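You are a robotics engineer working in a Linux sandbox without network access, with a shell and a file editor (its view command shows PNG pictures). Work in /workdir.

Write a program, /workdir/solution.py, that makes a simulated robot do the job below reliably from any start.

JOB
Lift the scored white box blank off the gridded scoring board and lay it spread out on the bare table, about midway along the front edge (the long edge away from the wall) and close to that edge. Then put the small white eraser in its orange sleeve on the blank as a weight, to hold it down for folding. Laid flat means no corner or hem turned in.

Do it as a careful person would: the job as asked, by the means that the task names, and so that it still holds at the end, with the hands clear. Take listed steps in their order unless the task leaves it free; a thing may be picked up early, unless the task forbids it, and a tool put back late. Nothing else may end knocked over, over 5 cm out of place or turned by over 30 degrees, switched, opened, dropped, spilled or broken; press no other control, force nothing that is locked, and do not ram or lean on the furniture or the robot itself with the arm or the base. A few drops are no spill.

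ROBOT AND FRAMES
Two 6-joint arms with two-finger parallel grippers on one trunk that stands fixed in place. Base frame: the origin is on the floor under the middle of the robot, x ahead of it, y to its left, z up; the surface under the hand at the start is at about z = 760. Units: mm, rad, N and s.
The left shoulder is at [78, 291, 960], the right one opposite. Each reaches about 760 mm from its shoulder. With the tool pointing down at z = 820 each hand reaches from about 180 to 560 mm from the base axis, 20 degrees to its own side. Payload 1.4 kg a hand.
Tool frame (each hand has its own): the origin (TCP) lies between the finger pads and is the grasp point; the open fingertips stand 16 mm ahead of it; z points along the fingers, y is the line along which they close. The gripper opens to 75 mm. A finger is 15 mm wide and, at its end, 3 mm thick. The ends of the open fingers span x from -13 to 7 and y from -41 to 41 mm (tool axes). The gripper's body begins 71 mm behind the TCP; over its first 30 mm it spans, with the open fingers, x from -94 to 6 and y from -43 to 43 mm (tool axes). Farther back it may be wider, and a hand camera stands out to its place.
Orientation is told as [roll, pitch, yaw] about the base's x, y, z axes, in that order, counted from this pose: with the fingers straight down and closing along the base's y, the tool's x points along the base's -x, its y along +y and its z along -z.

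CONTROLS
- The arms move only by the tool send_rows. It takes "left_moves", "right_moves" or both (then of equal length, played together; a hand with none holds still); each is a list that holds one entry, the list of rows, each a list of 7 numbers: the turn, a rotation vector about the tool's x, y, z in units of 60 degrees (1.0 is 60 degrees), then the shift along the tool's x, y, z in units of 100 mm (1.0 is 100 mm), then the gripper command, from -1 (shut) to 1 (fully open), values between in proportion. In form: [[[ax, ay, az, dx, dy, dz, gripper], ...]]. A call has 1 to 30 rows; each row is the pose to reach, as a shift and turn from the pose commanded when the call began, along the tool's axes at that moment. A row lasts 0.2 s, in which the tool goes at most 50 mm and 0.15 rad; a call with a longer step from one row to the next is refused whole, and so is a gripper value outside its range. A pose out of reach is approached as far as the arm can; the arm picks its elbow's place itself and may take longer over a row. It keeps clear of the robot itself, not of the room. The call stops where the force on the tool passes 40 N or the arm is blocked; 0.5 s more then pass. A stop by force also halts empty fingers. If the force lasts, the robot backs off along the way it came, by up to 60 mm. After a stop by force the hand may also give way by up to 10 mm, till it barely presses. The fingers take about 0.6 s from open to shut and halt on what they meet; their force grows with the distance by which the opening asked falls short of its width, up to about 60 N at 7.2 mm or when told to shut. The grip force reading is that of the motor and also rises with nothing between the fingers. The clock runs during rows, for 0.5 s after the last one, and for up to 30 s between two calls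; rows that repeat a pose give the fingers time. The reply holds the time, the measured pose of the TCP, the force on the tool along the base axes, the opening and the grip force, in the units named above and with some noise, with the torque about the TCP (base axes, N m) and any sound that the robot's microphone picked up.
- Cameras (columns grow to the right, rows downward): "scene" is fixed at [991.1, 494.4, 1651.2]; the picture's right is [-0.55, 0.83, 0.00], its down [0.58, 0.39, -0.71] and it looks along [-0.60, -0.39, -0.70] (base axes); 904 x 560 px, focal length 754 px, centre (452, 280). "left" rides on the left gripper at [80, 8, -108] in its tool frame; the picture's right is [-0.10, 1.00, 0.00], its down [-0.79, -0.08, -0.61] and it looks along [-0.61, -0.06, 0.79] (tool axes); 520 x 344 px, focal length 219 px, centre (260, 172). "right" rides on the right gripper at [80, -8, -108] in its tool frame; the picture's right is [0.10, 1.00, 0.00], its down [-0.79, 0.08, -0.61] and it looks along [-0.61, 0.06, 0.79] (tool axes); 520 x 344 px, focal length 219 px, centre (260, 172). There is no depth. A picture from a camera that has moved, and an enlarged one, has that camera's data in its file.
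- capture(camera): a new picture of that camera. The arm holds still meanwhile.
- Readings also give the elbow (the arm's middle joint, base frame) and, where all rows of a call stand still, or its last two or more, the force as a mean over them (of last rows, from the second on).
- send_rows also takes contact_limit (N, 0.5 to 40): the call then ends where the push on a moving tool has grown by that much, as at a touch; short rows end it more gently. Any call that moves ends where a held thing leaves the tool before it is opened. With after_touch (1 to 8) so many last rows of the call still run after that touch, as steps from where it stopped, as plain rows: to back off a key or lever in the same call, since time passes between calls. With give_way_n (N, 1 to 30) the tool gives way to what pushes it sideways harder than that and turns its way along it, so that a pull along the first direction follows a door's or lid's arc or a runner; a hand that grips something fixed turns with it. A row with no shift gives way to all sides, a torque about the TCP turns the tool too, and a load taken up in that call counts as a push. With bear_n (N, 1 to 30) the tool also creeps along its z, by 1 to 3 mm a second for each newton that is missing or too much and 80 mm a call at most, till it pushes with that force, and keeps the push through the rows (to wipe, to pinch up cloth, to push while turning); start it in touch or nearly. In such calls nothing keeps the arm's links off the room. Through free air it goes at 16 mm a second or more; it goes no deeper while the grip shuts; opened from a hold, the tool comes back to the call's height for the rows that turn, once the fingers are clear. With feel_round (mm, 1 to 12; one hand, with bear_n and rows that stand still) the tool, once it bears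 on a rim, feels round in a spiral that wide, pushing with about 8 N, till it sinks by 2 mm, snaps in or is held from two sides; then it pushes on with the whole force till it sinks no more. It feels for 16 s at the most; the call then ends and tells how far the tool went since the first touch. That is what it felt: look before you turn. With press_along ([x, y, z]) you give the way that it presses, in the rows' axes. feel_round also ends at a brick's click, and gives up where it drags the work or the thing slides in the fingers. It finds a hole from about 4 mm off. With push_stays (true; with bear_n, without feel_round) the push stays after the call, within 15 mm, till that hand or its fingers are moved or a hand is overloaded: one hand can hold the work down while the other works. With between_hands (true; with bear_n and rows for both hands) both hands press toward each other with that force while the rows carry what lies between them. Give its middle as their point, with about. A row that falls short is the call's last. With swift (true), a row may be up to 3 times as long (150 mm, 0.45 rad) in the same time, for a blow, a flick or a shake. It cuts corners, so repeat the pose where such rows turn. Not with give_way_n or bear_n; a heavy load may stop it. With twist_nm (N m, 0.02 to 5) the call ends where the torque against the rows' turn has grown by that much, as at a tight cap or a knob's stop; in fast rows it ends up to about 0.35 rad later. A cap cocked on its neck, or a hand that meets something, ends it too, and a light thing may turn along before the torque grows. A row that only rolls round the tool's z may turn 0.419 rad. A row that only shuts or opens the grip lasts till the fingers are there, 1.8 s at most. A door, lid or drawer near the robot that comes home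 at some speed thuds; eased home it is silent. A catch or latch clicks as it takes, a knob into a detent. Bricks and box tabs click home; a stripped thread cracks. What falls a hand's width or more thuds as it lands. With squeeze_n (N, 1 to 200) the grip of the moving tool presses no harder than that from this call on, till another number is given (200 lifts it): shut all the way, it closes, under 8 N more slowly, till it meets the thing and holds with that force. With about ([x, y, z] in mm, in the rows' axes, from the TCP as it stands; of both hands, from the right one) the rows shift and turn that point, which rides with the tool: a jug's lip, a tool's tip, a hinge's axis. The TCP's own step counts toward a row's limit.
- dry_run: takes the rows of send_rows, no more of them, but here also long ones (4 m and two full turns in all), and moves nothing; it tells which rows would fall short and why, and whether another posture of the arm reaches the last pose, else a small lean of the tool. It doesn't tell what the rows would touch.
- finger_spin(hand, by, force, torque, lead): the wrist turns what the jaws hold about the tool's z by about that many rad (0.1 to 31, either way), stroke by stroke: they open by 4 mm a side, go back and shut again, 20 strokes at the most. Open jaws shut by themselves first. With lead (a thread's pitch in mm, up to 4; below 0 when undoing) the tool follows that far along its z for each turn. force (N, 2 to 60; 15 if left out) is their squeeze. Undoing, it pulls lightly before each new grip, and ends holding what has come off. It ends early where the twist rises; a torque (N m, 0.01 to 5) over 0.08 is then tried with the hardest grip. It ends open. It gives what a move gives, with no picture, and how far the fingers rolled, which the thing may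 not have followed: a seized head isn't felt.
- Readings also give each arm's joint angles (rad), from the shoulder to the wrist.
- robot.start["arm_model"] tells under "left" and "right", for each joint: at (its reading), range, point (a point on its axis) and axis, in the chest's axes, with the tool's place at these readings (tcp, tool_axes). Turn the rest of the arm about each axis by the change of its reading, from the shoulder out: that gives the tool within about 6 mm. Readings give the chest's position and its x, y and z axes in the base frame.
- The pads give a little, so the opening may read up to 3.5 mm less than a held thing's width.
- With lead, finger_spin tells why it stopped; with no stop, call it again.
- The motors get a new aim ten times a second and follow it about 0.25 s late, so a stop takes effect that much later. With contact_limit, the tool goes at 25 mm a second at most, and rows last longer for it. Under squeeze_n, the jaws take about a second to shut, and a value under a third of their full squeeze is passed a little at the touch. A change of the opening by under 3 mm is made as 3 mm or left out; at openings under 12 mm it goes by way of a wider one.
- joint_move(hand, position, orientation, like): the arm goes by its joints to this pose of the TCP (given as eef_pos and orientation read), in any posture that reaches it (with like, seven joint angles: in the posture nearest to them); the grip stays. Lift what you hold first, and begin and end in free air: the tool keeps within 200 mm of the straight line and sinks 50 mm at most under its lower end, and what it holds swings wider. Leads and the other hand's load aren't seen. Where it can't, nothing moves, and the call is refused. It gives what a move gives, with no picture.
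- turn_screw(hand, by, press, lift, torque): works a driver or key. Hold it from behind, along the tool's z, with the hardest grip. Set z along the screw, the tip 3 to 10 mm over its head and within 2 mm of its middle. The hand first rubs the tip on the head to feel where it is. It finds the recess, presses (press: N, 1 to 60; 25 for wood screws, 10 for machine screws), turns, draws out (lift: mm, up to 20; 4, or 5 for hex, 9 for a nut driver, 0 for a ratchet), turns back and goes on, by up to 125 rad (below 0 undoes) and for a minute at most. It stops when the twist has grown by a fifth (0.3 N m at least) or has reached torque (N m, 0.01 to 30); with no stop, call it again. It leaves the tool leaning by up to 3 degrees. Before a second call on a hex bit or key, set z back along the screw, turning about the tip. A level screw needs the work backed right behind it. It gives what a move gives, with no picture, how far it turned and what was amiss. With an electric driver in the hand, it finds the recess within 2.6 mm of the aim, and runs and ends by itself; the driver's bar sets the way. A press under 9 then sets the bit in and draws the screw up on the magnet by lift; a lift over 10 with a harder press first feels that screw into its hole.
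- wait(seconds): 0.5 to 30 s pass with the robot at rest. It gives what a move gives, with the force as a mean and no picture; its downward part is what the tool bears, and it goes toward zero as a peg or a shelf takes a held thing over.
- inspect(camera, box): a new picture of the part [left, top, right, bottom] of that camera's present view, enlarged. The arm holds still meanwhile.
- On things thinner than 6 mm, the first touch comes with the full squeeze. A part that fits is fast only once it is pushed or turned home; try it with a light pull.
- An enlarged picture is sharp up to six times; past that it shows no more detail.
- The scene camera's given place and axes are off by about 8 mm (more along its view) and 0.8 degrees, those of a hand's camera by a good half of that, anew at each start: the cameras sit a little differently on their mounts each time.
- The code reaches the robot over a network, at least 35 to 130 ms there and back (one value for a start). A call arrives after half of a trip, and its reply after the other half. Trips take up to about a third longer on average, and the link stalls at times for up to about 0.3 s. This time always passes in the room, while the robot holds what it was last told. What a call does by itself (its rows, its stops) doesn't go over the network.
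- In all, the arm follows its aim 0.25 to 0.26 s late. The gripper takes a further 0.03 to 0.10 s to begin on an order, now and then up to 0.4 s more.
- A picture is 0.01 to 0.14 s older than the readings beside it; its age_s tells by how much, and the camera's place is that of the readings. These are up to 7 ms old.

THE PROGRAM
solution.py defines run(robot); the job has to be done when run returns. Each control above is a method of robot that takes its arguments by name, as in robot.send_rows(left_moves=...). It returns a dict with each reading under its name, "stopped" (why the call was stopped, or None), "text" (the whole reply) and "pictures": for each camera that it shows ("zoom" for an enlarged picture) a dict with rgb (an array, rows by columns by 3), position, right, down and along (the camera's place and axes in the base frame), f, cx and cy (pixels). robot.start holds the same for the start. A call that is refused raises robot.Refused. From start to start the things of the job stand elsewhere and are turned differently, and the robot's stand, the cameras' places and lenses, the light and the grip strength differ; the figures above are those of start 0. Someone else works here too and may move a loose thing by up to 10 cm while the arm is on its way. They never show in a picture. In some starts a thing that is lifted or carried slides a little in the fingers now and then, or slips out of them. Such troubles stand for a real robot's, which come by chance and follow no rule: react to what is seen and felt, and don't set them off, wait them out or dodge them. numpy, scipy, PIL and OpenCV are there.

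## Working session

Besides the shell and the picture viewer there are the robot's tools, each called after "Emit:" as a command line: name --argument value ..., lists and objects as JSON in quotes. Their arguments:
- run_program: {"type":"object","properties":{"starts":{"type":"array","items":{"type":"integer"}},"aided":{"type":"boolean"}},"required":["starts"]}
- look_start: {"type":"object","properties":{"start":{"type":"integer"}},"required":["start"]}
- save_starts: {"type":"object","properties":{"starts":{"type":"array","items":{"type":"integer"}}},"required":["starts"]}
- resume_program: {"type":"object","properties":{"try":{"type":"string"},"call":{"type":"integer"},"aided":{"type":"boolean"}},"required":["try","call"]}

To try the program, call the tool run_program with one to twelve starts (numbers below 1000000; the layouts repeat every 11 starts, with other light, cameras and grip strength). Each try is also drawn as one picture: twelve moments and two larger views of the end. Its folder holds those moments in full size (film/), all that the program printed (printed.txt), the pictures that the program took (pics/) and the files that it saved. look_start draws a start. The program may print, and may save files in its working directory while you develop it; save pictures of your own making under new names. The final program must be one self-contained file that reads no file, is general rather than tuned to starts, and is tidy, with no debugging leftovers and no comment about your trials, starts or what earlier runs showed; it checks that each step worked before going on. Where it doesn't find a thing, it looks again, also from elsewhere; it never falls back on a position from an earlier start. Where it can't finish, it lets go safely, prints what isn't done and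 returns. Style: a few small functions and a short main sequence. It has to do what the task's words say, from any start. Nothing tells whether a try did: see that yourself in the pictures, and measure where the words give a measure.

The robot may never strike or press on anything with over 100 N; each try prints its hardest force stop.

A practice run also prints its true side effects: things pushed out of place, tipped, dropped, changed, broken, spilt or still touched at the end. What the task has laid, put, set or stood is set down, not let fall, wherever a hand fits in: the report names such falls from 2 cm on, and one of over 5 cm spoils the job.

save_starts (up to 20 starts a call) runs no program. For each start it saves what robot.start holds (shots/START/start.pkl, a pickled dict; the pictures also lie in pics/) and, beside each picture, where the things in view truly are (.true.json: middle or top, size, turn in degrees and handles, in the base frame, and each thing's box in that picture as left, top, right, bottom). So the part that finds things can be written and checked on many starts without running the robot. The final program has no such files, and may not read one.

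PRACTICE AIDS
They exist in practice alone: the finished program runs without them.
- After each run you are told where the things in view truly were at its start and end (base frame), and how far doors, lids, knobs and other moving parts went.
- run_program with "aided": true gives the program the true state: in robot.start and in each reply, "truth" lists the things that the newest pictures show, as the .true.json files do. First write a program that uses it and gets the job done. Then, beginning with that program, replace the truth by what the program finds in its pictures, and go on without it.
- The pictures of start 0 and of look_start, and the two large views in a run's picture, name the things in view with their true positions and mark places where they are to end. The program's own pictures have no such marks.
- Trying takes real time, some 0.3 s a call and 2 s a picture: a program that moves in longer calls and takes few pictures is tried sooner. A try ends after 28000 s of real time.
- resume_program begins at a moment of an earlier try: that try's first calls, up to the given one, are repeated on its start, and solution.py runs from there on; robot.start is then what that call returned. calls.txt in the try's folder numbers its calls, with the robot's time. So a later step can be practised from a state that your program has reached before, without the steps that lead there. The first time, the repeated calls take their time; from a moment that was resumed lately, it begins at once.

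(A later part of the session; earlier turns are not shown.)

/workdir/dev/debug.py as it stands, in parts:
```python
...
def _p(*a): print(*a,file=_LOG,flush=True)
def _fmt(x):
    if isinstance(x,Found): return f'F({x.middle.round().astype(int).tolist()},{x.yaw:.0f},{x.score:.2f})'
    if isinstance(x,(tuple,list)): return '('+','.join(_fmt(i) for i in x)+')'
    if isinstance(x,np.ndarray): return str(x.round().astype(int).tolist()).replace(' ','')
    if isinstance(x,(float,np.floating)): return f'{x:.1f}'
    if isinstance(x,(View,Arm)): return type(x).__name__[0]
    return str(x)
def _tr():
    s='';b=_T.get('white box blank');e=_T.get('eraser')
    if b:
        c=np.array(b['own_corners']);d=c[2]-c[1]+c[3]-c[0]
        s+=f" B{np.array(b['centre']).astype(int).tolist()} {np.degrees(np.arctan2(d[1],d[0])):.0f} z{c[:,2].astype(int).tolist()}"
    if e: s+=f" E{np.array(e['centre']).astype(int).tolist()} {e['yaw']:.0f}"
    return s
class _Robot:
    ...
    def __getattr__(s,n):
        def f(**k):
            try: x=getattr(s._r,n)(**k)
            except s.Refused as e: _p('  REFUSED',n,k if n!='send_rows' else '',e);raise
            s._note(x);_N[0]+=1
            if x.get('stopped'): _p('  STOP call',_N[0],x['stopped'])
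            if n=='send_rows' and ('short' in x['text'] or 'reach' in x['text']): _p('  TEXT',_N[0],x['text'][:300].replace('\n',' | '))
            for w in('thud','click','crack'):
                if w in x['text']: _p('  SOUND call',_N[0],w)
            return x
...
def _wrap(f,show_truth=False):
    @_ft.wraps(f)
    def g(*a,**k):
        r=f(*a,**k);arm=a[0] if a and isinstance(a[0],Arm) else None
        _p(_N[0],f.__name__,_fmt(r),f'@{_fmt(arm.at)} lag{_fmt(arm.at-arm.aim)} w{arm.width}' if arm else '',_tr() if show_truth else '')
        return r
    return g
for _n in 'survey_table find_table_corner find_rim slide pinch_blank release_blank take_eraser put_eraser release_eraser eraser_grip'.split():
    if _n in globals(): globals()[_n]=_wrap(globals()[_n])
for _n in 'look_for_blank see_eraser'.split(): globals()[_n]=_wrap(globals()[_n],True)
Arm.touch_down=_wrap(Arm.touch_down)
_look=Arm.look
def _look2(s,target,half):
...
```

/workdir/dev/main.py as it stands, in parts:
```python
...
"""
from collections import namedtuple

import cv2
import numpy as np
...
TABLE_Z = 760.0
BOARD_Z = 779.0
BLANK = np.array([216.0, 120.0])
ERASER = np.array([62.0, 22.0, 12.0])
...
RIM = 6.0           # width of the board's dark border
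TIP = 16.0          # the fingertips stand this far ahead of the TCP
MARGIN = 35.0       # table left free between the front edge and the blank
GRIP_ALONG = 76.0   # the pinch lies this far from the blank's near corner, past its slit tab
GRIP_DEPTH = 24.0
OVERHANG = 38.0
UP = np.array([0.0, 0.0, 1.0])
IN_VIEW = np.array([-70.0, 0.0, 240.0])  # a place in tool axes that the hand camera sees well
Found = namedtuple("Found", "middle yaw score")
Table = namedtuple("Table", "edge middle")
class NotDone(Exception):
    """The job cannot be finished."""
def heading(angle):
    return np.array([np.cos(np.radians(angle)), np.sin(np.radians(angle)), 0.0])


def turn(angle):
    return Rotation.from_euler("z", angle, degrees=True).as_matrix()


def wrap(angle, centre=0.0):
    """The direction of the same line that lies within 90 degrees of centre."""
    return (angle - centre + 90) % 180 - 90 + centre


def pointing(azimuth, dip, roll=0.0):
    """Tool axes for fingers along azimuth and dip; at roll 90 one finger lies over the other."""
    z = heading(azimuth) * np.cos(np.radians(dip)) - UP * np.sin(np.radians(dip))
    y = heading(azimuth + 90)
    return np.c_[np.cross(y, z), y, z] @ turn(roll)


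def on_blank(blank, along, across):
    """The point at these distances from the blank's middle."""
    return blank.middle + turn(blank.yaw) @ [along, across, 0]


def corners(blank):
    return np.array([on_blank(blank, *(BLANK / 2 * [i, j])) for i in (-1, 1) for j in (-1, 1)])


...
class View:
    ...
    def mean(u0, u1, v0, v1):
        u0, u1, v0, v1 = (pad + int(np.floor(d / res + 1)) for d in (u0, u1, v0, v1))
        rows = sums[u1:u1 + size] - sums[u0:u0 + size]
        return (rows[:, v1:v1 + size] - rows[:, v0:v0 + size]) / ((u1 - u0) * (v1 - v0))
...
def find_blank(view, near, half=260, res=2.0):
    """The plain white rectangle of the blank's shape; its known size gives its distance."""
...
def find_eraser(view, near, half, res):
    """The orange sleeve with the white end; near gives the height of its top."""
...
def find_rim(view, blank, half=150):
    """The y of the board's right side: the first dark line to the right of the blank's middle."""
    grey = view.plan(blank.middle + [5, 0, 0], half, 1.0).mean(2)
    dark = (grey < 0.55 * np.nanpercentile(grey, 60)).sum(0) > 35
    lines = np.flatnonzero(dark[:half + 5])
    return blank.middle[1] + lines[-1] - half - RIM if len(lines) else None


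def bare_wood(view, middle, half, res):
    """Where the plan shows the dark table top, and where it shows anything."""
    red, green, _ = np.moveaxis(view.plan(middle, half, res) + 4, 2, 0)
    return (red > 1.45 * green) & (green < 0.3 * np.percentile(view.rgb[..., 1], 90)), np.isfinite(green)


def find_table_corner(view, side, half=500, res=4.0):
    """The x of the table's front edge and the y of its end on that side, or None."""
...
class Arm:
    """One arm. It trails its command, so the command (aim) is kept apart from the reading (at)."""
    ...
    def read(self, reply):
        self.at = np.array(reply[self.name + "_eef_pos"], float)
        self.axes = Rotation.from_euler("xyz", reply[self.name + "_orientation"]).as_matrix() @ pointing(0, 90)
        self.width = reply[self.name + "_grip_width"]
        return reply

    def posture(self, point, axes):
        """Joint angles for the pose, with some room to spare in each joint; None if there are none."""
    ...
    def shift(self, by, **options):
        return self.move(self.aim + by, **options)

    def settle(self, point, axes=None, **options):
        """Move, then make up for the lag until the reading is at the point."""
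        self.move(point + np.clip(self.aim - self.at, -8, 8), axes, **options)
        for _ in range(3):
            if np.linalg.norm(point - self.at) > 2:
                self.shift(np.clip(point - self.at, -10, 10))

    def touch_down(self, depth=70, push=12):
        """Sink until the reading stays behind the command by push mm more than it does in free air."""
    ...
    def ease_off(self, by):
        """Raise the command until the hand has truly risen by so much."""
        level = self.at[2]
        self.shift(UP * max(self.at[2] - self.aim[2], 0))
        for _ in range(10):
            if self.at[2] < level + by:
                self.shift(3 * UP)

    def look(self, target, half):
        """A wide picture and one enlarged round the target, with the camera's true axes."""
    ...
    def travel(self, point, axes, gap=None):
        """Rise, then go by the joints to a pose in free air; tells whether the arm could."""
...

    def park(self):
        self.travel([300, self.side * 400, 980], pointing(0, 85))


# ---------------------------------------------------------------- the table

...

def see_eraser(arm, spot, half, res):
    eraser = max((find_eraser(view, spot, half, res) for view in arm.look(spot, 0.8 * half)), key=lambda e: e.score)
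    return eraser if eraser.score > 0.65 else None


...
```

View /tmp/m0.png

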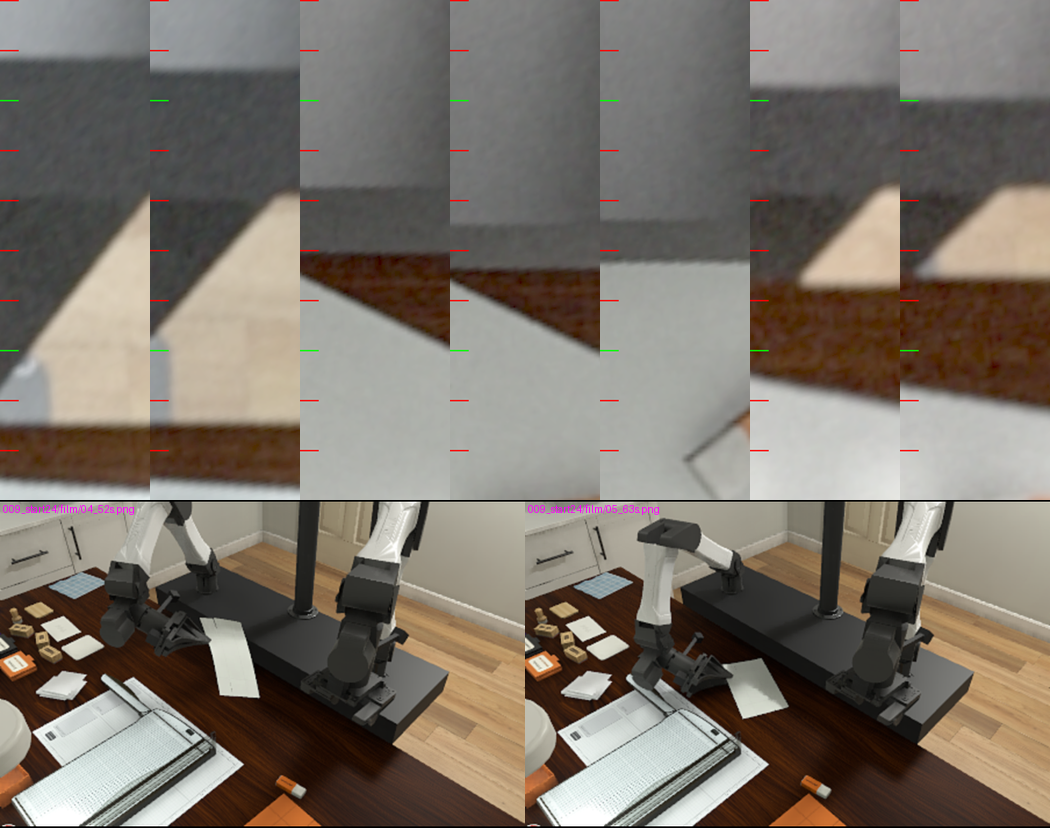

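```bash
cd /workdir/dev
python - <<'E'
s=open('main.py').read()
def rep(a,b,n=1):
    global s
    assert s.count(a)>=1,a
    s=s.replace(a,b)
rep("MARGIN = 35.0       # table left free between the front edge and the blank\n","MARGIN = 40.0       # table left free between the front edge and the blank\nSTAND_X = 160.0     # front of the robot's own stand\n")
rep("GRIP_DEPTH = 24.0\nOVERHANG = 38.0\n","GRIP_DEPTH = 24.0   # and this far in from its edge,\nGRIP_SLANT = 32.0   # with the fingers at this angle to that edge,\nOVERHANG = 38.0     # where the blank stands this far out over the rim\n")
i=s.index("# ---------------------------------------------------------------- the table")
s=s[:i]+'''# ---------------------------------------------------------------- looking round

def survey_table(left, right):
    """The front edge's x and the y midway between the table's ends."""
    found = []
    for arm in (left, right):
        for out, dip in ((540, 58), (600, 45), (400, 70)):
            arm.travel([300, arm.side * out, 1060], pointing(arm.side * 80, dip))
            corner = find_table_corner(arm.look(np.array([350, arm.side * 850, TABLE_Z]), 300)[0], arm.side)
            if corner:
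                break
        else:
            raise NotDone("the table's %s end was not found" % arm.name)
        found.append(corner)
    left.park()
    return Table(*np.mean(found, axis=0))


def go_to_view(arm, spot):
    """Bring the hand's camera over the spot, clear of the robot; tells whether the arm could."""
    for azimuth, dip in ((0, 85), (90, 85), (60, 75), (20, 70), (20, 55)):
        axes = pointing(-arm.side * azimuth, dip)
        point = spot - axes @ IN_VIEW
        if point[0] > 210 + 90 * heading(azimuth)[0] and arm.travel(point, axes, gap=75):
            return True
    return False


def look_for_blank(arm, spot):
    """The blank near the spot and the view that shows it best; (None, None) if it is not there."""
    sideways = pointing(45, 30, 90)  # as for the pinch, so that the arm's errors are alike
    if spot[0] > 540 and arm.travel(spot - sideways @ [-64, -90, 224], sideways, gap=0) or go_to_view(arm, spot):
        sights = [(find_blank(view, spot), view) for view in arm.look(spot, 170)]
        blank, view = max(sights, key=lambda sight: sight[0].score)
        if blank.score > 0.72:
            return blank, view
    return None, None


def locate_blank(arm, table, expected):
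    """Look where the blank is expected, then over the rest of the table."""
    spots = [np.array([table.edge + back, table.middle + aside, TABLE_Z + 10])
             for aside in (0, -150, 150) for back in (480, 350, 230, 110)]
    for spot in [expected] + sorted(spots, key=lambda s: np.linalg.norm(s - expected)):
        blank, view = look_for_blank(arm, spot)
        if blank and np.linalg.norm((blank.middle - spot)[:2]) > 70:
            closer = look_for_blank(arm, np.r_[blank.middle[:2], spot[2]])
            blank, view = closer if closer[0] else (blank, view)
        if blank:
            return blank, view
    raise NotDone("the blank was not found")


def look_for_eraser(arm, spot, half, res):
    eraser = max((find_eraser(view, spot, half, res) for view in arm.look(spot, 0.8 * half)), key=lambda e: e.score)
    return eraser if eraser.score > 0.65 else None


def locate_eraser(arms, table, expected):
    """The eraser and the arm on its side; looks where it is expected, then over the rest of the table."""
    spots = [np.array([table.edge + back, table.middle + aside, TABLE_Z + ERASER[2]])
             for aside in (280, 0, 520, -280) for back in (330, 120, 500)]
    for spot in spots if expected is None else [expected] + spots:
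        arm, other = arms if spot[1] > -130 else arms[::-1]
        other.park()
        eraser = go_to_view(arm, spot) and look_for_eraser(arm, spot, 260, 2.0)
        if eraser:
            return eraser, arm
    raise NotDone("the eraser was not found")


# ---------------------------------------------------------------- the blank

def blank_goal(table, yaw=90):
    near_side = max(table.edge + MARGIN, STAND_X + 30)
    middle = min(near_side + np.abs(heading(yaw)[:2]) @ BLANK / 2, table.edge + 120)
    return Found(np.array([middle, table.middle, TABLE_Z]), yaw, 1.0)


def lies_in_place(blank, table, slack):
    gaps = corners(blank)[:, 0] - table.edge
    return (20 - slack < gaps.min() < 70 + slack and gaps.max() < 220 + slack
            and abs(blank.middle[1] - table.middle) < 50 + slack)


def lies_on_table(blank, view):
    wood, seen = bare_wood(view, blank.middle, 130, 4.0)
    return wood.sum() > 0.2 * seen.sum()


def grip_edge(blank):
    """The place on the blank's right edge where it is to be pinched."""
    return on_blank(blank, GRIP_ALONG - BLANK[0] / 2, -BLANK[1] / 2)


def slide(arm, blank, goal, places, poses):
    """Press the shut fingertips on the blank and draw it to the goal; gives the height felt under them."""
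    twist = goal.yaw - blank.yaw
    for place, axes in product(places, poses):
        start, end = on_blank(blank, *place), on_blank(goal, *place)
        by = (end - start) * [1, 1, 0]
        tcp, turned = start - TIP * axes[:, 2], turn(twist) @ axes
        if arm.posture(tcp, axes) and arm.posture(start + by - TIP * turned[:, 2], turned):
            break
    else:
        raise NotDone("the blank lies out of reach")
    arm.move(tcp + 80 * UP, axes, gap=0, hold=3)
    arm.settle(tcp + 28 * UP)
    arm.touch_down(push=14)
    level = arm.at[2] + TIP * axes[2, 2]
    by += PLAY * by / max(np.linalg.norm(by), PLAY) + TIP * (axes - turned)[:, 2]
    finish = arm.at + by
    arm.move(arm.aim + by, turned, step=6)
    arm.shift(np.clip(finish - arm.at, -15, 15) * [1, 1, 0], step=5)
    arm.shift(70 * UP)
    return level


def overhanging(blank, rim, home):
    """Where to slide the blank on the board: out over the rim for the pinch, but not so far that it tips."""
    yaw = np.clip(np.clip(blank.yaw, 10, 25), blank.yaw - 25, blank.yaw + 25)
    goal = Found(np.r_[np.clip(blank.middle[0], home[0] - 10, home[0] + 10), 0, blank.middle[2]], yaw, 1.0)
    goal.middle[1] = max(rim - OVERHANG - grip_edge(goal)[1], rim + RIM + 18)
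    return goal


def slide_on_board(arm, blank, goal, rim):
    places = [(along, across) for across in (8, 35) for along in range(-25, -100, -10)]
    places = [place for place in places if on_blank(blank, *place)[1] > rim + 18] or [(0, 45)]
    return slide(arm, blank, goal, places, [pointing(azimuth, 32, 90) for azimuth in (45, 30)])


def slide_on_table(arm, blank, view, table):
    """Slide the blank to its place, pressing beside the eraser if that lies on it; gives that place."""
    blank = blank._replace(yaw=wrap(blank.yaw, 90))
    goal = blank_goal(table, np.clip(90, blank.yaw - 40, blank.yaw + 40))
    eraser = find_eraser(view, blank.middle + ERASER[2] * UP, 130, 1.5)
    places = [(along, across) for along in (0, -45, 45, -80, 80) for across in (0, -30, 30)
              if on_blank(blank, along, across)[0] > max(table.edge + 25, STAND_X + 55)
              and (eraser.score < 0.55 or np.linalg.norm(on_blank(blank, along, across) - eraser.middle) > 58)]
    poses = [pointing(azimuth - (goal.yaw - blank.yaw) / 2, dip, roll)
             for azimuth, dip, roll in ((80, 88, 0), (45, 70, 0), (60, 55, 90), (50, 40, 90))]
    slide(arm, blank, goal, places, poses)
    return goal.middle


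def pinch_blank(arm, blank, rim, level, gap=26.0):
    """Run the lower finger in under the overhang and shut; gives the fingers' azimuth."""
    tip = grip_edge(blank) + GRIP_DEPTH * heading(blank.yaw + 90)
    tip[1:] = min(tip[1], rim - 12), level - 10

    def pose(azimuth, dip):
        axes = pointing(azimuth, dip, 90)
        return tip - TIP * axes[:, 2] + gap / 2 * axes[:, 1], axes

    azimuth = next((a for a in blank.yaw + np.arange(GRIP_SLANT, 5, -4) if arm.posture(*pose(a, 32))), None)
    if azimuth is None:
        raise NotDone("the blank's edge is out of reach")
    tcp, axes = pose(azimuth, 32)
    slant = heading(azimuth - blank.yaw)
    run_up = min((GRIP_DEPTH + 16) / slant[1], (GRIP_ALONG + 14) / slant[0]) * heading(azimuth)
    arm.move(tcp - run_up + 45 * UP, axes, gap)
    arm.settle(tcp - run_up, step=12)
    arm.settle(tcp, step=8)
    tcp, axes = pose(azimuth, 22)  # flatter and higher, so that shutting does not crease the card
    arm.settle(tcp + 18 * UP, axes, step=5)
    arm.shift(0, gap=0, hold=3)
    return azimuth


def carry_blank(arm, blank, azimuth, table):
    """Lift the pinched blank clear and lower it along the front edge, its hanging end first."""
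    swing = min(90 - blank.yaw, 123 - azimuth)
    held = blank.middle + 22 * heading(azimuth) - arm.at  # the finger has pushed it on a little
    end = blank_goal(table, blank.yaw + swing).middle - turn(swing) @ held * [1, 1, 0]
    lead = end + 50 * heading(blank.yaw + swing)
    path = [(arm.aim + 60 * UP, None, 10),
            (arm.aim + [-40, 10, 160], None, 15),
            (lead + [90, -20, 190], pointing(azimuth + swing / 2, 25, 90), 22),
            (lead + 160 * UP, pointing(azimuth + swing, 28, 90), 18),
            (end + 35 * UP, None, 10)]
    for point, axes, step in path:
        if arm.width < CARD or not arm.move(point, axes, step=step):
            break


def release_blank(arm):
    """Open, set the card's edge down and draw the fingers out; gives where the blank should be."""
    ahead = heading(np.degrees(np.arctan2(arm.axes[1, 2], arm.axes[0, 2])))
    spot = np.r_[(arm.at + 70 * ahead + 25 * np.cross(UP, ahead))[:2], TABLE_Z + 10]
    if arm.width >= CARD:
        arm.move(np.r_[arm.aim[:2], min(arm.aim[2], TABLE_Z + 60)], step=10)
        arm.shift(0, gap=24, hold=2)
        arm.touch_down(push=5)
        arm.shift(12 * UP)
    if arm.at[2] < BOARD_Z + 60:
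        arm.shift(10 * UP - 65 * ahead, gap=24, step=8)
    return spot


def place_blank(arm, table, expected, slack=0):
    """Bring the blank from wherever it lies to its place; gives it with the view that shows it there."""
    home, level, misses = None, None, 0
    for _ in range(14):
        blank, view = locate_blank(arm, table, expected)
        if lies_in_place(blank, table, slack):
            return blank, view
        home = blank.middle if home is None else home
        rim = None if lies_on_table(blank, view) else find_rim(view, blank)
        if rim is None:
            expected = slide_on_table(arm, blank, view, table)
            continue
        goal = overhanging(blank, rim, home)
        if level is None or np.linalg.norm(goal.middle - blank.middle) > 11 or abs(goal.yaw - blank.yaw) > 10:
            level = slide_on_board(arm, blank, goal, rim)
            expected = np.r_[goal.middle[:2], BOARD_Z]
        else:
            azimuth = pinch_blank(arm, blank, rim, level + (0, -3, 3)[misses % 3])
            misses += arm.width < CARD
            carry_blank(arm, blank, azimuth, table)
            expected = release_blank(arm)
    raise NotDone("the blank would not come to lie at the front edge")


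# ---------------------------------------------------------------- the eraser

def eraser_grip(arm, eraser):
    """Azimuth and dip, as upright and square as reach allows, to take the eraser by its long sides."""
    along = wrap(eraser.yaw, 20 * arm.side if eraser.middle[0] > 380 else -30 * arm.side)
    poses = product((90, 80, 70, 60, 52), (0, -15, 15, -30, 30))
    for dip, skew in sorted(poses, key=lambda pose: 1.5 * abs(pose[1]) - pose[0]):
        for azimuth in (along + skew, along + skew - 180 * np.sign(along)):
            axes = pointing(azimuth, dip)
            if all(arm.posture(eraser.middle + rise, axes) for rise in (0, 40 * UP - 40 * axes[:, 2])):
                return azimuth, dip
    raise NotDone("the eraser is out of reach")


def hover_over_eraser(arm, eraser):
    """Close in until two looks agree; gives the eraser (None if it is lost) and the hand's azimuth and dip."""
    for _ in range(4):
        azimuth, dip = eraser_grip(arm, eraser)
        axes = pointing(azimuth, dip)
        point = eraser.middle + 40 * UP - 40 * axes[:, 2]
        if Rotation.from_matrix(arm.axes.T @ axes).magnitude() > 1:
            arm.travel(point + 50 * UP, axes)
        arm.move(point, axes, gap=56, hold=2)
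        before, eraser = eraser, look_for_eraser(arm, eraser.middle, 130, 1.5)
        if not eraser or np.linalg.norm(eraser.middle - before.middle) < 15 and abs(wrap(eraser.yaw - before.yaw)) < 10:
            break
    return eraser, azimuth, dip


def take_eraser(arm, eraser):
    """Straddle the eraser, feel for the table and grip; gives the fingers' dip, or None at a miss."""
    eraser, azimuth, dip = hover_over_eraser(arm, eraser)
    axes = pointing(azimuth, dip)
    for _ in range(3):
        if not eraser or abs(wrap(eraser.yaw - azimuth)) > 40:
            break
        arm.settle(eraser.middle + 24 * UP - 10 * axes[:, 2], axes, step=15)
        arm.touch_down(push=8)
        top = arm.at + TIP * axes[:, 2] + (ERASER[2] - 2) * UP
        arm.ease_off(1.5)
        eraser = look_for_eraser(arm, top, 80, 1.0)
        miss = eraser and np.abs(turn(-azimuth) @ (eraser.middle - arm.at - 10 * axes[:, 2]))
        if eraser and miss[0] < 13 and miss[1] < 8 and abs(wrap(eraser.yaw - azimuth)) < 40:
            arm.shift(0, gap=0, hold=5, squeeze_n=30)
            if 8 < arm.width < 32:
                return dip
            arm.shift(0, gap=56, hold=4)
            eraser = None
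        arm.shift(40 * UP)
    return None


def put_eraser(arm, dip, table, blank):
    """Carry the eraser low over the bare strip and set it on the blank; tells whether it was held to the end."""
    height = arm.at[2] + 38
    goal = np.r_[blank.middle[:2], height - 8]
    poses = [pointing(-arm.side * azimuth, dip) for azimuth in (90, 70, 45, 20)]
    axes = next((axes for axes in poses if arm.posture(goal, axes)), poses[-1])
    path = [(np.r_[arm.aim[:2], height], None),
            (np.r_[min(arm.aim[0], table.edge + 150), arm.aim[1], height], None),
            (goal - 10 * axes[:, 2] * [1, 1, 0], axes)]
    held = all(arm.move(point, pose, step=20) and arm.width > 8 for point, pose in path)
    if arm.width > 8:
        arm.touch_down(push=7)
    held = held and arm.width > 8
    arm.shift(3 * UP, gap=48, hold=4)
    arm.shift(60 * UP, step=12)
    return held


def weighs_down(eraser, blank):
    along, across, _ = np.abs(turn(-blank.yaw) @ (eraser.middle - blank.middle))
    return eraser.score > 0.55 and along < 45 and across < 28


def place_eraser(arms, table, blank):
    """Set the eraser on the blank, until a look shows both in their places."""
    expected = None
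    for _ in range(7):
        eraser, arm = locate_eraser(arms, table, expected)
        dip = take_eraser(arm, eraser)
        set_down = dip is not None and put_eraser(arm, dip, table, blank)
        expected = np.r_[arm.at[:2], TABLE_Z + ERASER[2]]
        if set_down:
            arms[0].park()
            blank, view = place_blank(arms[1], table, blank_goal(table).middle, slack=12)
            if weighs_down(find_eraser(view, blank.middle + ERASER[2] * UP, 130, 1.5), blank):
                return
    raise NotDone("the eraser would not come to rest on the blank")


def run(robot):
    left, right = arms = Arm(robot, "left"), Arm(robot, "right")
    missing = "the blank is not laid out and the eraser is not on it"
    try:
        table = survey_table(left, right)
        blank, _ = place_blank(right, table, np.array([table.edge + 480, table.middle, BOARD_Z]))
        missing = "the blank is laid out, but the eraser is not known to lie on it"
        place_eraser(arms, table, blank)
        print("Done: the blank lies at the front edge with the eraser on it.")
    except (NotDone, robot.Refused) as reason:
        print("Not done: %s (%s)." % (missing, reason))
    for arm in arms:
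        arm.let_go()
        arm.park()
'''
rep("from collections import namedtuple\n","from collections import namedtuple\nfrom itertools import product\n")
rep("STAND_X =","CARD = 0.6          # the fingers stay at least this far apart on the card\nPLAY = 7.0          # way that the arm goes before a pressed fingertip follows\nSTAND_X =")
rep('''    def park(self):
        self.travel([300, self.side * 400, 980], pointing(0, 85))
''','''    def let_go(self):
        """Set down and release whatever the fingers still hold."""
        if self.gap == 0 and self.width >= CARD:
            with suppress(NotDone):
                self.touch_down(depth=self.at[2] - TABLE_Z, push=6)
            self.shift(8 * UP, gap=self.width + 20, hold=4)
            self.shift(-60 * self.axes[:, 2], step=12)

    def park(self):
        place = np.array([300, self.side * 400, 980])
        if np.linalg.norm(self.at - place) > 30:
            self.travel(place, pointing(0, 85))
''')
rep("from itertools","from contextlib import suppress\nfrom itertools")
rep("(red > 1.45 * green) & (green < 0.3 * np.percentile(view.rgb[..., 1], 90))","(red > 1.45 * green) & (green < 0.28 * np.percentile(view.rgb[..., 1], 98))")
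open('main.py','w').write(s)
d=open('debug.py').read()
d=d.replace("x['text'][:300].replace('\\n',' | ')","[l for l in x['text'].split('\\n') if 'short' in l or 'reach' in l]")
d=d.replace("find_table_corner find_rim slide pinch_blank release_blank take_eraser put_eraser release_eraser eraser_grip","find_rim slide pinch_blank carry_blank take_eraser put_eraser").replace("see_eraser","look_for_eraser")
d=d.replace("Arm.touch_down=_wrap(Arm.touch_down)\n","")
d=d.replace("""    if b:""","""    if b and 'b' in w:""").replace("if e: s+=","if e and 'e' in w: s+=").replace("def _tr():","def _tr(w):").replace("_tr() if show_truth else ''","_tr(f.__name__[9]) if show_truth else ''")
d=d.replace("{x.middle.round().astype(int).tolist()}","{_fmt(x.middle)}")
open('debug.py','w').write(d)
E
cat > drop.py <<'E'


# ---- dev only: open the fingers part way through the first carry, to test the recovery
_carry=carry_blank;_DROP=[True]
def carry_blank(arm,blank,azimuth,table):
    if not _DROP: return _carry(arm,blank,azimuth,table)
    _DROP.clear();rng=np.random.default_rng(int(abs(arm.robot.start['left_eef_pos'][0])*10+abs(arm.robot.start['right_ft_force'][0])*1000+arm.robot.start['pictures']['scene']['position'][0]*10)%100000)
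    when=WHEN(rng);mv=arm.move;k=[0]
    def move(point,axes=None,**kw):
        if k[0]==int(when):
            f=when%1
            if axes is not None:
                a=arm.tilt@arm.aim_axes;axes=a@Rotation.from_rotvec(f*Rotation.from_matrix(a.T@axes).as_rotvec()).as_matrix()
            mv(arm.aim+f*(point-arm.aim),axes,**kw);arm.robot.capture(camera='scene');_p('  DROP',round(when,2),_fmt(arm.at),_tr('b'))
            mv(arm.aim,gap=20,hold=3);mv(arm.aim-25*arm.axes[:,2],hold=2);mv(arm.aim,gap=0,hold=3);arm.robot.capture(camera='scene');_p('  FELL',_tr('b'))
            return False
        k[0]+=1;return mv(point,axes,**kw)
    arm.move=move
    try: _carry(arm,blank,azimuth,table)
    finally: del arm.move
WHEN=lambda rng:rng.uniform(0.5,3.3)
def place_eraser(*a): pass
E
cat main.py debug.py drop.py > ../solution.py; python -m pyflakes main.py 2>/dev/null; python -c "import main"
```

```text
(no output)
```

Emit:
run_program --starts '[23,25,26,27]' --aided true

```text
start 23: the program ran to its end; ended at 326 s after 270 calls; force stops 0; side effects: none; picture: runs/010_start23/film.png
truly, at the start (base frame, mm): white box blank middle [720.0, 32.0, 779.0], its own corners [[600.0, 64.0, 779.0], [630.0, -52.0, 779.0], [839.0, 0.0, 779.0], [810.0, 117.0, 779.0]], 100% lying open; table front strip top [355.0, 0.0, 760.0], turned -90.0 degrees; eraser middle [500.0, 288.0, 766.0], turned -35.0 degrees; swing-out ruler middle [569.0, -162.0, 773.0], turned to 0.0 degrees (shut 88.0, open 0.0); grid sheet middle [648.0, 1.0, 760.0], its own corners [[508.0, 217.0, 760.0], [508.0, -215.0, 760.0], [788.0, -215.0, 760.0], [788.0, 217.0, 760.0]], 100% lying open; folded paper slip middle [667.0, -301.0, 769.0], its own corners [[624.0,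 -282.0, 762.0], [659.0, -348.0, 762.0], [661.0, -347.0, 763.0], [626.0, -281.0, 763.0]], 52% lying open
truly, at the end (base frame, mm): white box blank middle [705.0, -30.0, 779.0], its own corners [[611.0, 50.0, 779.0], [587.0, -68.0, 779.0], [799.0, -110.0, 778.0], [822.0, 8.0, 779.0]], 100% lying open; table front strip top [355.0, 0.0, 760.0], turned -90.0 degrees; eraser middle [500.0, 288.0, 766.0], turned -35.0 degrees; pulpboard coaster middle [535.0, -440.0, 761.0], turned -88.0 degrees; note card middle [532.0, -585.0, 760.0], its own corners [[497.0, -520.0, 760.0], [490.0, -647.0, 760.0], [567.0, -651.0, 760.0], [573.0, -524.0, 760.0]], 100% lying open; orange box blank middle [615.0, 385.0, 760.0], its own corners [[510.0, 451.0, 761.0], [504.0, 330.0, 761.0], [720.0, 319.0, 761.0], [726.0, 439.0, 761.0]], 100% lying open; rubber stamp middle [622.0, -455.0, 773.0], turned -81.0 degrees; rubber stamp middle [607.0, -538.0, 773.0], turned -111.0 degrees; scored card base middle [610.0, 545.0, 760.0], its own corners [[500.0, 611.0, 761.0], [505.0, 471.0, 761.0], [720.0, 479.0, 761.0], [716.0, 618.0, 761.0]], 100% lying open; swing-out ruler middle [569.0, -162.0, 773.0], turned to 0.0 degrees (shut 88.0, open 0.0); paper offcut middle [655.0, -321.0, 760.0], its own corners [[591.0, -316.0, 760.0], [629.0, -380.0, 760.0], [719.0, -326.0, 760.0], [681.0, -262.0, 760.0]], 100% lying open; bone folder middle [400.0, 741.0, 763.0], turned -90.0 degrees; folded scrap paper middle [663.0, -312.0, 763.0], its own corners [[604.0, -289.0, 760.0], [656.0, -375.0, 760.0], [656.0, -374.0, 761.0], [605.0, -289.0, 761.0]], 51% lying open; folded paper slip middle [667.0, -301.0, 769.0], its own corners [[624.0, -282.0, 762.0], [659.0, -348.0, 762.0], [661.0, -347.0,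 763.0], [626.0, -281.0, 763.0]], 52% lying open
truly, parts that move: swing-out ruler turns from 88 (shut) to 0 (open) degrees: 0 at the start, 0 to 0 on the way, 0 at the end; clear guide rail turns from 0 (shut) to 92 (open) degrees: 91 at the start, 91 to 91.1 on the way, 91.1 at the end; scoring slider slides from 0 (shut) to 305 (open) mm: 0 at the start, 0 to 0 on the way, 0 at the end; scoring button slides from 0 (shut) to 2 (open) mm: -0 at the start, -0 to -0 on the way, -0 at the end
Not done: the blank is not laid out and the eraser is not on it (the blank would not come to lie at the front edge).

start 25: the program ran to its end; ended at 92 s after 75 calls; force stops 0; side effects: none; picture: runs/010_start25/film.png
truly, at the start (base frame, mm): white box blank middle [670.0, 32.0, 779.0], its own corners [[550.0, 64.0, 779.0], [580.0, -52.0, 779.0], [789.0, 0.0, 779.0], [760.0, 117.0, 779.0]], 100% lying open; table front strip top [305.0, 0.0, 760.0], turned -90.0 degrees; eraser middle [499.0, 259.0, 766.0], turned -134.0 degrees; swing-out ruler middle [519.0, -162.0, 773.0], turned to 0.0 degrees (shut 88.0, open 0.0); orange box blank middle [565.0, 385.0, 760.0], its own corners [[460.0, 451.0, 761.0], [454.0, 330.0, 761.0], [670.0, 319.0, 761.0], [676.0, 439.0, 761.0]], 100% lying open; grid sheet middle [598.0, 1.0, 760.0], its own corners [[458.0, 217.0, 760.0], [458.0, -215.0, 760.0], [738.0, -215.0, 760.0], [738.0, 217.0, 760.0]], 100% lying open; clear guide rail middle [667.0, 148.0, 813.0], turned to 91.0 degrees (shut 0.0, open 92.0); folded paper slip middle [617.0, -301.0, 769.0], its own corners [[574.0, -282.0, 762.0], [609.0, -348.0, 762.0], [611.0, -347.0, 763.0], [576.0, -281.0, 763.0]], 52% lying open; paper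 offcut middle [605.0, -321.0, 760.0], its own corners [[541.0, -316.0, 760.0], [579.0, -380.0, 760.0], [669.0, -326.0, 760.0], [631.0, -262.0, 760.0]], 100% lying open; folded scrap paper middle [613.0, -312.0, 763.0], its own corners [[554.0, -289.0, 760.0], [606.0, -375.0, 760.0], [606.0, -374.0, 761.0], [555.0, -289.0, 761.0]], 51% lying open; pulpboard coaster middle [485.0, -440.0, 761.0], turned -88.0 degrees; scoring board middle [666.0, 33.0, 774.0], turned -90.0 degrees; scored card base middle [560.0, 545.0, 760.0], its own corners [[450.0, 611.0, 761.0], [455.0, 471.0, 761.0], [670.0, 479.0, 761.0], [666.0, 618.0, 761.0]], 100% lying open
truly, at the end (base frame, mm): white box blank middle [305.0, -3.0, 760.0], its own corners [[213.0, -86.0, 760.0], [328.0, -124.0, 760.0], [396.0, 81.0, 760.0], [281.0, 119.0, 760.0]], 100% lying open; table front strip top [305.0, 0.0, 760.0], turned -90.0 degrees; eraser middle [499.0, 259.0, 766.0], turned -134.0 degrees; pulpboard coaster middle [485.0, -440.0, 761.0], turned -88.0 degrees; note card middle [482.0, -585.0, 760.0], its own corners [[447.0, -520.0, 760.0], [440.0, -647.0, 760.0], [517.0, -651.0, 760.0], [523.0, -524.0, 760.0]], 100% lying open; rubber stamp middle [572.0, -455.0, 773.0], turned -81.0 degrees; orange box blank middle [565.0, 385.0, 760.0], its own corners [[460.0, 451.0, 761.0], [454.0, 330.0, 761.0], [670.0, 319.0, 761.0], [676.0, 439.0, 761.0]], 100% lying open; rubber stamp middle [557.0, -538.0, 773.0], turned -111.0 degrees; scored card base middle [560.0, 545.0, 760.0], its own corners [[450.0, 611.0, 761.0], [455.0, 471.0, 761.0], [670.0, 479.0, 761.0], [666.0, 618.0, 761.0]], 100% lying open; paper offcut middle [605.0, -321.0, 760.0], its own corners [[541.0, -316.0, 760.0],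 [579.0, -380.0, 760.0], [669.0, -326.0, 760.0], [631.0, -262.0, 760.0]], 100% lying open; swing-out ruler middle [519.0, -162.0, 773.0], turned to 0.1 degrees (shut 88.0, open 0.0); folded scrap paper middle [613.0, -312.0, 763.0], its own corners [[554.0, -289.0, 760.0], [606.0, -375.0, 760.0], [606.0, -374.0, 761.0], [555.0, -289.0, 761.0]], 51% lying open; folded paper slip middle [617.0, -301.0, 769.0], its own corners [[574.0, -282.0, 762.0], [609.0, -348.0, 762.0], [611.0, -347.0, 763.0], [576.0, -281.0, 763.0]], 52% lying open; bone folder middle [350.0, 742.0, 763.0], turned -90.0 degrees; rubber stamp middle [578.0, -635.0, 773.0], turned -62.0 degrees; orange ink pad lid middle [658.0, -480.0, 776.0], turned to -0.0 degrees (shut 0.0, open 150.0)
truly, parts that move: swing-out ruler turns from 88 (shut) to 0 (open) degrees: 0 at the start, 0 to 0.1 on the way, 0.1 at the end; clear guide rail turns from 0 (shut) to 92 (open) degrees: 91 at the start, 91 to 91 on the way, 91 at the end; scoring slider slides from 0 (shut) to 305 (open) mm: 0 at the start, 0 to 0 on the way, 0 at the end; scoring button slides from 0 (shut) to 2 (open) mm: -0 at the start, -0 to -0 on the way, -0 at the end; orange ink pad lid turns from 0 (shut) to 150 (open) degrees: -0 at the start, -0 to -0 on the way, -0 at the end
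Done: the blank lies at the front edge with the eraser on it.

start 26: the program ran to its end; ended at 262 s after 227 calls; force stops 0; side effects: none; picture: runs/010_start26/film.png
truly, at the start (base frame, mm): white box blank middle [670.0, 33.0, 779.0], its own corners [[550.0, 65.0, 779.0], [580.0, -52.0, 779.0], [789.0, 1.0, 779.0], [760.0, 118.0, 779.0]], 100% lying open; table front strip top [305.0, 0.0, 760.0], turned -90.0 degrees; eraser middle [522.0, 287.0, 766.0], turned -174.0 degrees; swing-out ruler middle [519.0, -162.0, 773.0], turned to 0.0 degrees (shut 88.0, open 0.0); grid sheet middle [598.0, 1.0, 760.0], its own corners [[458.0, 217.0, 760.0], [458.0, -215.0, 760.0], [738.0, -215.0, 760.0], [738.0, 217.0, 760.0]], 100% lying open; clear guide rail middle [667.0, 149.0, 813.0], turned to 91.0 degrees (shut 0.0, open 92.0); orange box blank middle [565.0, 385.0, 760.0], its own corners [[460.0, 451.0, 761.0], [454.0, 330.0, 761.0], [670.0, 319.0, 761.0], [676.0, 440.0, 761.0]], 100% lying open; scoring board middle [666.0, 33.0, 774.0], turned -90.0 degrees
truly, at the end (base frame, mm): white box blank middle [271.0, 16.0, 760.0], its own corners [[200.0, -86.0, 760.0], [320.0, -97.0, 760.0], [341.0, 118.0, 760.0], [221.0, 129.0, 760.0]], 100% lying open; table front strip top [305.0, 0.0, 760.0], turned -90.0 degrees; eraser middle [522.0, 287.0, 766.0], turned -174.0 degrees; pulpboard coaster middle [485.0, -440.0, 761.0], turned -88.0 degrees; note card middle [482.0, -585.0, 760.0], its own corners [[447.0, -520.0, 760.0], [441.0, -646.0, 760.0], [517.0, -650.0, 760.0], [523.0, -524.0, 760.0]], 100% lying open; rubber stamp middle [572.0, -455.0, 773.0], turned -81.0 degrees; orange box blank middle [565.0, 385.0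, 760.0], its own corners [[460.0, 451.0, 761.0], [454.0, 330.0, 761.0], [670.0, 319.0, 761.0], [676.0, 440.0, 761.0]], 100% lying open; rubber stamp middle [557.0, -538.0, 773.0], turned -111.0 degrees; scored card base middle [560.0, 545.0, 760.0], its own corners [[450.0, 611.0, 761.0], [455.0, 471.0, 761.0], [670.0, 479.0, 761.0], [665.0, 619.0, 761.0]], 100% lying open; paper offcut middle [605.0, -321.0, 760.0], its own corners [[541.0, -316.0, 760.0], [579.0, -380.0, 760.0], [669.0, -326.0, 760.0], [631.0, -262.0, 760.0]], 100% lying open; swing-out ruler middle [519.0, -161.0, 773.0], turned to 0.0 degrees (shut 88.0, open 0.0); folded scrap paper middle [614.0, -312.0, 763.0], its own corners [[554.0, -289.0, 760.0], [606.0, -375.0, 760.0], [606.0, -374.0, 761.0], [555.0, -289.0, 761.0]], 51% lying open; folded paper slip middle [617.0, -301.0, 769.0], its own corners [[574.0, -281.0, 762.0], [609.0, -348.0, 762.0], [611.0, -347.0, 763.0], [576.0, -281.0, 763.0]], 52% lying open; rubber stamp middle [578.0, -635.0, 773.0], turned -62.0 degrees; orange ink pad lid middle [658.0, -480.0, 776.0], turned to -0.0 degrees (shut 0.0, open 150.0); bone folder middle [350.0, 742.0, 763.0], turned -90.0 degrees
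truly, parts that move: swing-out ruler turns from 88 (shut) to 0 (open) degrees: 0 at the start, 0 to 0 on the way, 0 at the end; clear guide rail turns from 0 (shut) to 92 (open) degrees: 91 at the start, 91 to 91 on the way, 91 at the end; scoring slider slides from 0 (shut) to 305 (open) mm: 0 at the start, 0 to 0 on the way, 0 at the end; scoring button slides from 0 (shut) to 2 (open) mm: -0 at the start, -0 to -0 on the way, -0 at the end; orange ink pad lid turns from 0 (shut) to 150 (open) degrees: -0 at the start, -0 to -0 on the way, -0 at the end
Done: the blank lies at the front edge with the eraser on it.

start 27: the program ran to its end; ended at 117 s after 91 calls; force stops 0; side effects: none; picture: runs/010_start27/film.png
truly, at the start (base frame, mm): white box blank middle [670.0, 33.0, 779.0], its own corners [[550.0, 65.0, 779.0], [580.0, -52.0, 779.0], [789.0, 1.0, 779.0], [760.0, 118.0, 779.0]], 100% lying open; table front strip top [305.0, 0.0, 760.0], turned -90.0 degrees; eraser middle [469.0, 290.0, 766.0], turned -2.0 degrees; swing-out ruler middle [519.0, -162.0, 773.0], turned to 0.0 degrees (shut 88.0, open 0.0); orange box blank middle [565.0, 385.0, 760.0], its own corners [[460.0, 451.0, 761.0], [454.0, 330.0, 761.0], [670.0, 319.0, 761.0], [676.0, 440.0, 761.0]], 100% lying open; grid sheet middle [598.0, 1.0, 760.0], its own corners [[458.0, 217.0, 760.0], [458.0, -215.0, 760.0], [738.0, -215.0, 760.0], [738.0, 217.0, 760.0]], 100% lying open; clear guide rail middle [667.0, 149.0, 813.0], turned to 91.0 degrees (shut 0.0, open 92.0); scoring board middle [666.0, 33.0, 774.0], turned -90.0 degrees
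truly, at the end (base frame, mm): white box blank middle [276.0, 22.0, 760.0], its own corners [[216.0, -87.0, 760.0], [337.0, -86.0, 762.0], [335.0, 130.0, 760.0], [215.0, 129.0, 760.0]], 100% lying open; table front strip top [305.0, 0.0, 760.0], turned -90.0 degrees; eraser middle [469.0, 290.0, 766.0], turned -2.0 degrees; pulpboard coaster middle [485.0, -440.0, 761.0], turned -88.0 degrees; note card middle [482.0, -585.0, 760.0], its own corners [[447.0, -520.0, 760.0], [441.0, -646.0, 760.0], [517.0, -650.0, 760.0], [523.0, -524.0, 760.0]], 100% lying open; rubber stamp middle [572.0, -455.0, 773.0], turned -81.0 degrees; orange box blank middle [565.0, 385.0, 760.0], its own corners [[460.0, 451.0, 761.0], [454.0, 330.0, 761.0], [670.0, 319.0, 761.0], [676.0, 440.0, 761.0]], 100% lying open; rubber stamp middle [557.0, -538.0, 773.0], turned -111.0 degrees; scored card base middle [560.0, 545.0, 760.0], its own corners [[450.0, 611.0, 761.0], [455.0, 471.0, 761.0], [670.0, 479.0, 761.0], [665.0, 619.0, 761.0]], 100% lying open; paper offcut middle [605.0, -321.0, 760.0], its own corners [[541.0, -316.0, 760.0], [579.0, -380.0, 760.0], [669.0, -326.0, 760.0], [631.0, -262.0, 760.0]], 100% lying open; swing-out ruler middle [519.0, -159.0, 773.0], turned to 0.0 degrees (shut 88.0, open 0.0); folded scrap paper middle [614.0, -312.0, 763.0], its own corners [[554.0, -289.0, 760.0], [606.0, -375.0, 760.0], [606.0, -374.0, 761.0], [555.0, -289.0, 761.0]], 51% lying open; folded paper slip middle [617.0, -301.0, 769.0], its own corners [[574.0, -281.0, 762.0], [609.0, -348.0, 762.0], [611.0, -347.0, 763.0], [576.0, -281.0, 763.0]], 52% lying open; bone folder middle [350.0, 742.0, 763.0], turned -90.0 degrees; rubber stamp middle [578.0, -635.0, 773.0], turned -62.0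 degrees; orange ink pad lid middle [658.0, -480.0, 776.0], turned to -0.0 degrees (shut 0.0, open 150.0)
truly, parts that move: swing-out ruler turns from 88 (shut) to 0 (open) degrees: 0 at the start, 0 to 0.1 on the way, 0 at the end; clear guide rail turns from 0 (shut) to 92 (open) degrees: 91 at the start, 90.9 to 91 on the way, 90.9 at the end; scoring slider slides from 0 (shut) to 305 (open) mm: 0 at the start, 0 to 0.6 on the way, 0.6 at the end; scoring button slides from 0 (shut) to 2 (open) mm: -0 at the start, -0 to -0 on the way, -0 at the end; orange ink pad lid turns from 0 (shut) to 150 (open) degrees: -0 at the start, -0 to -0 on the way, -0 at the end
Done: the blank lies at the front edge with the eraser on it.
```

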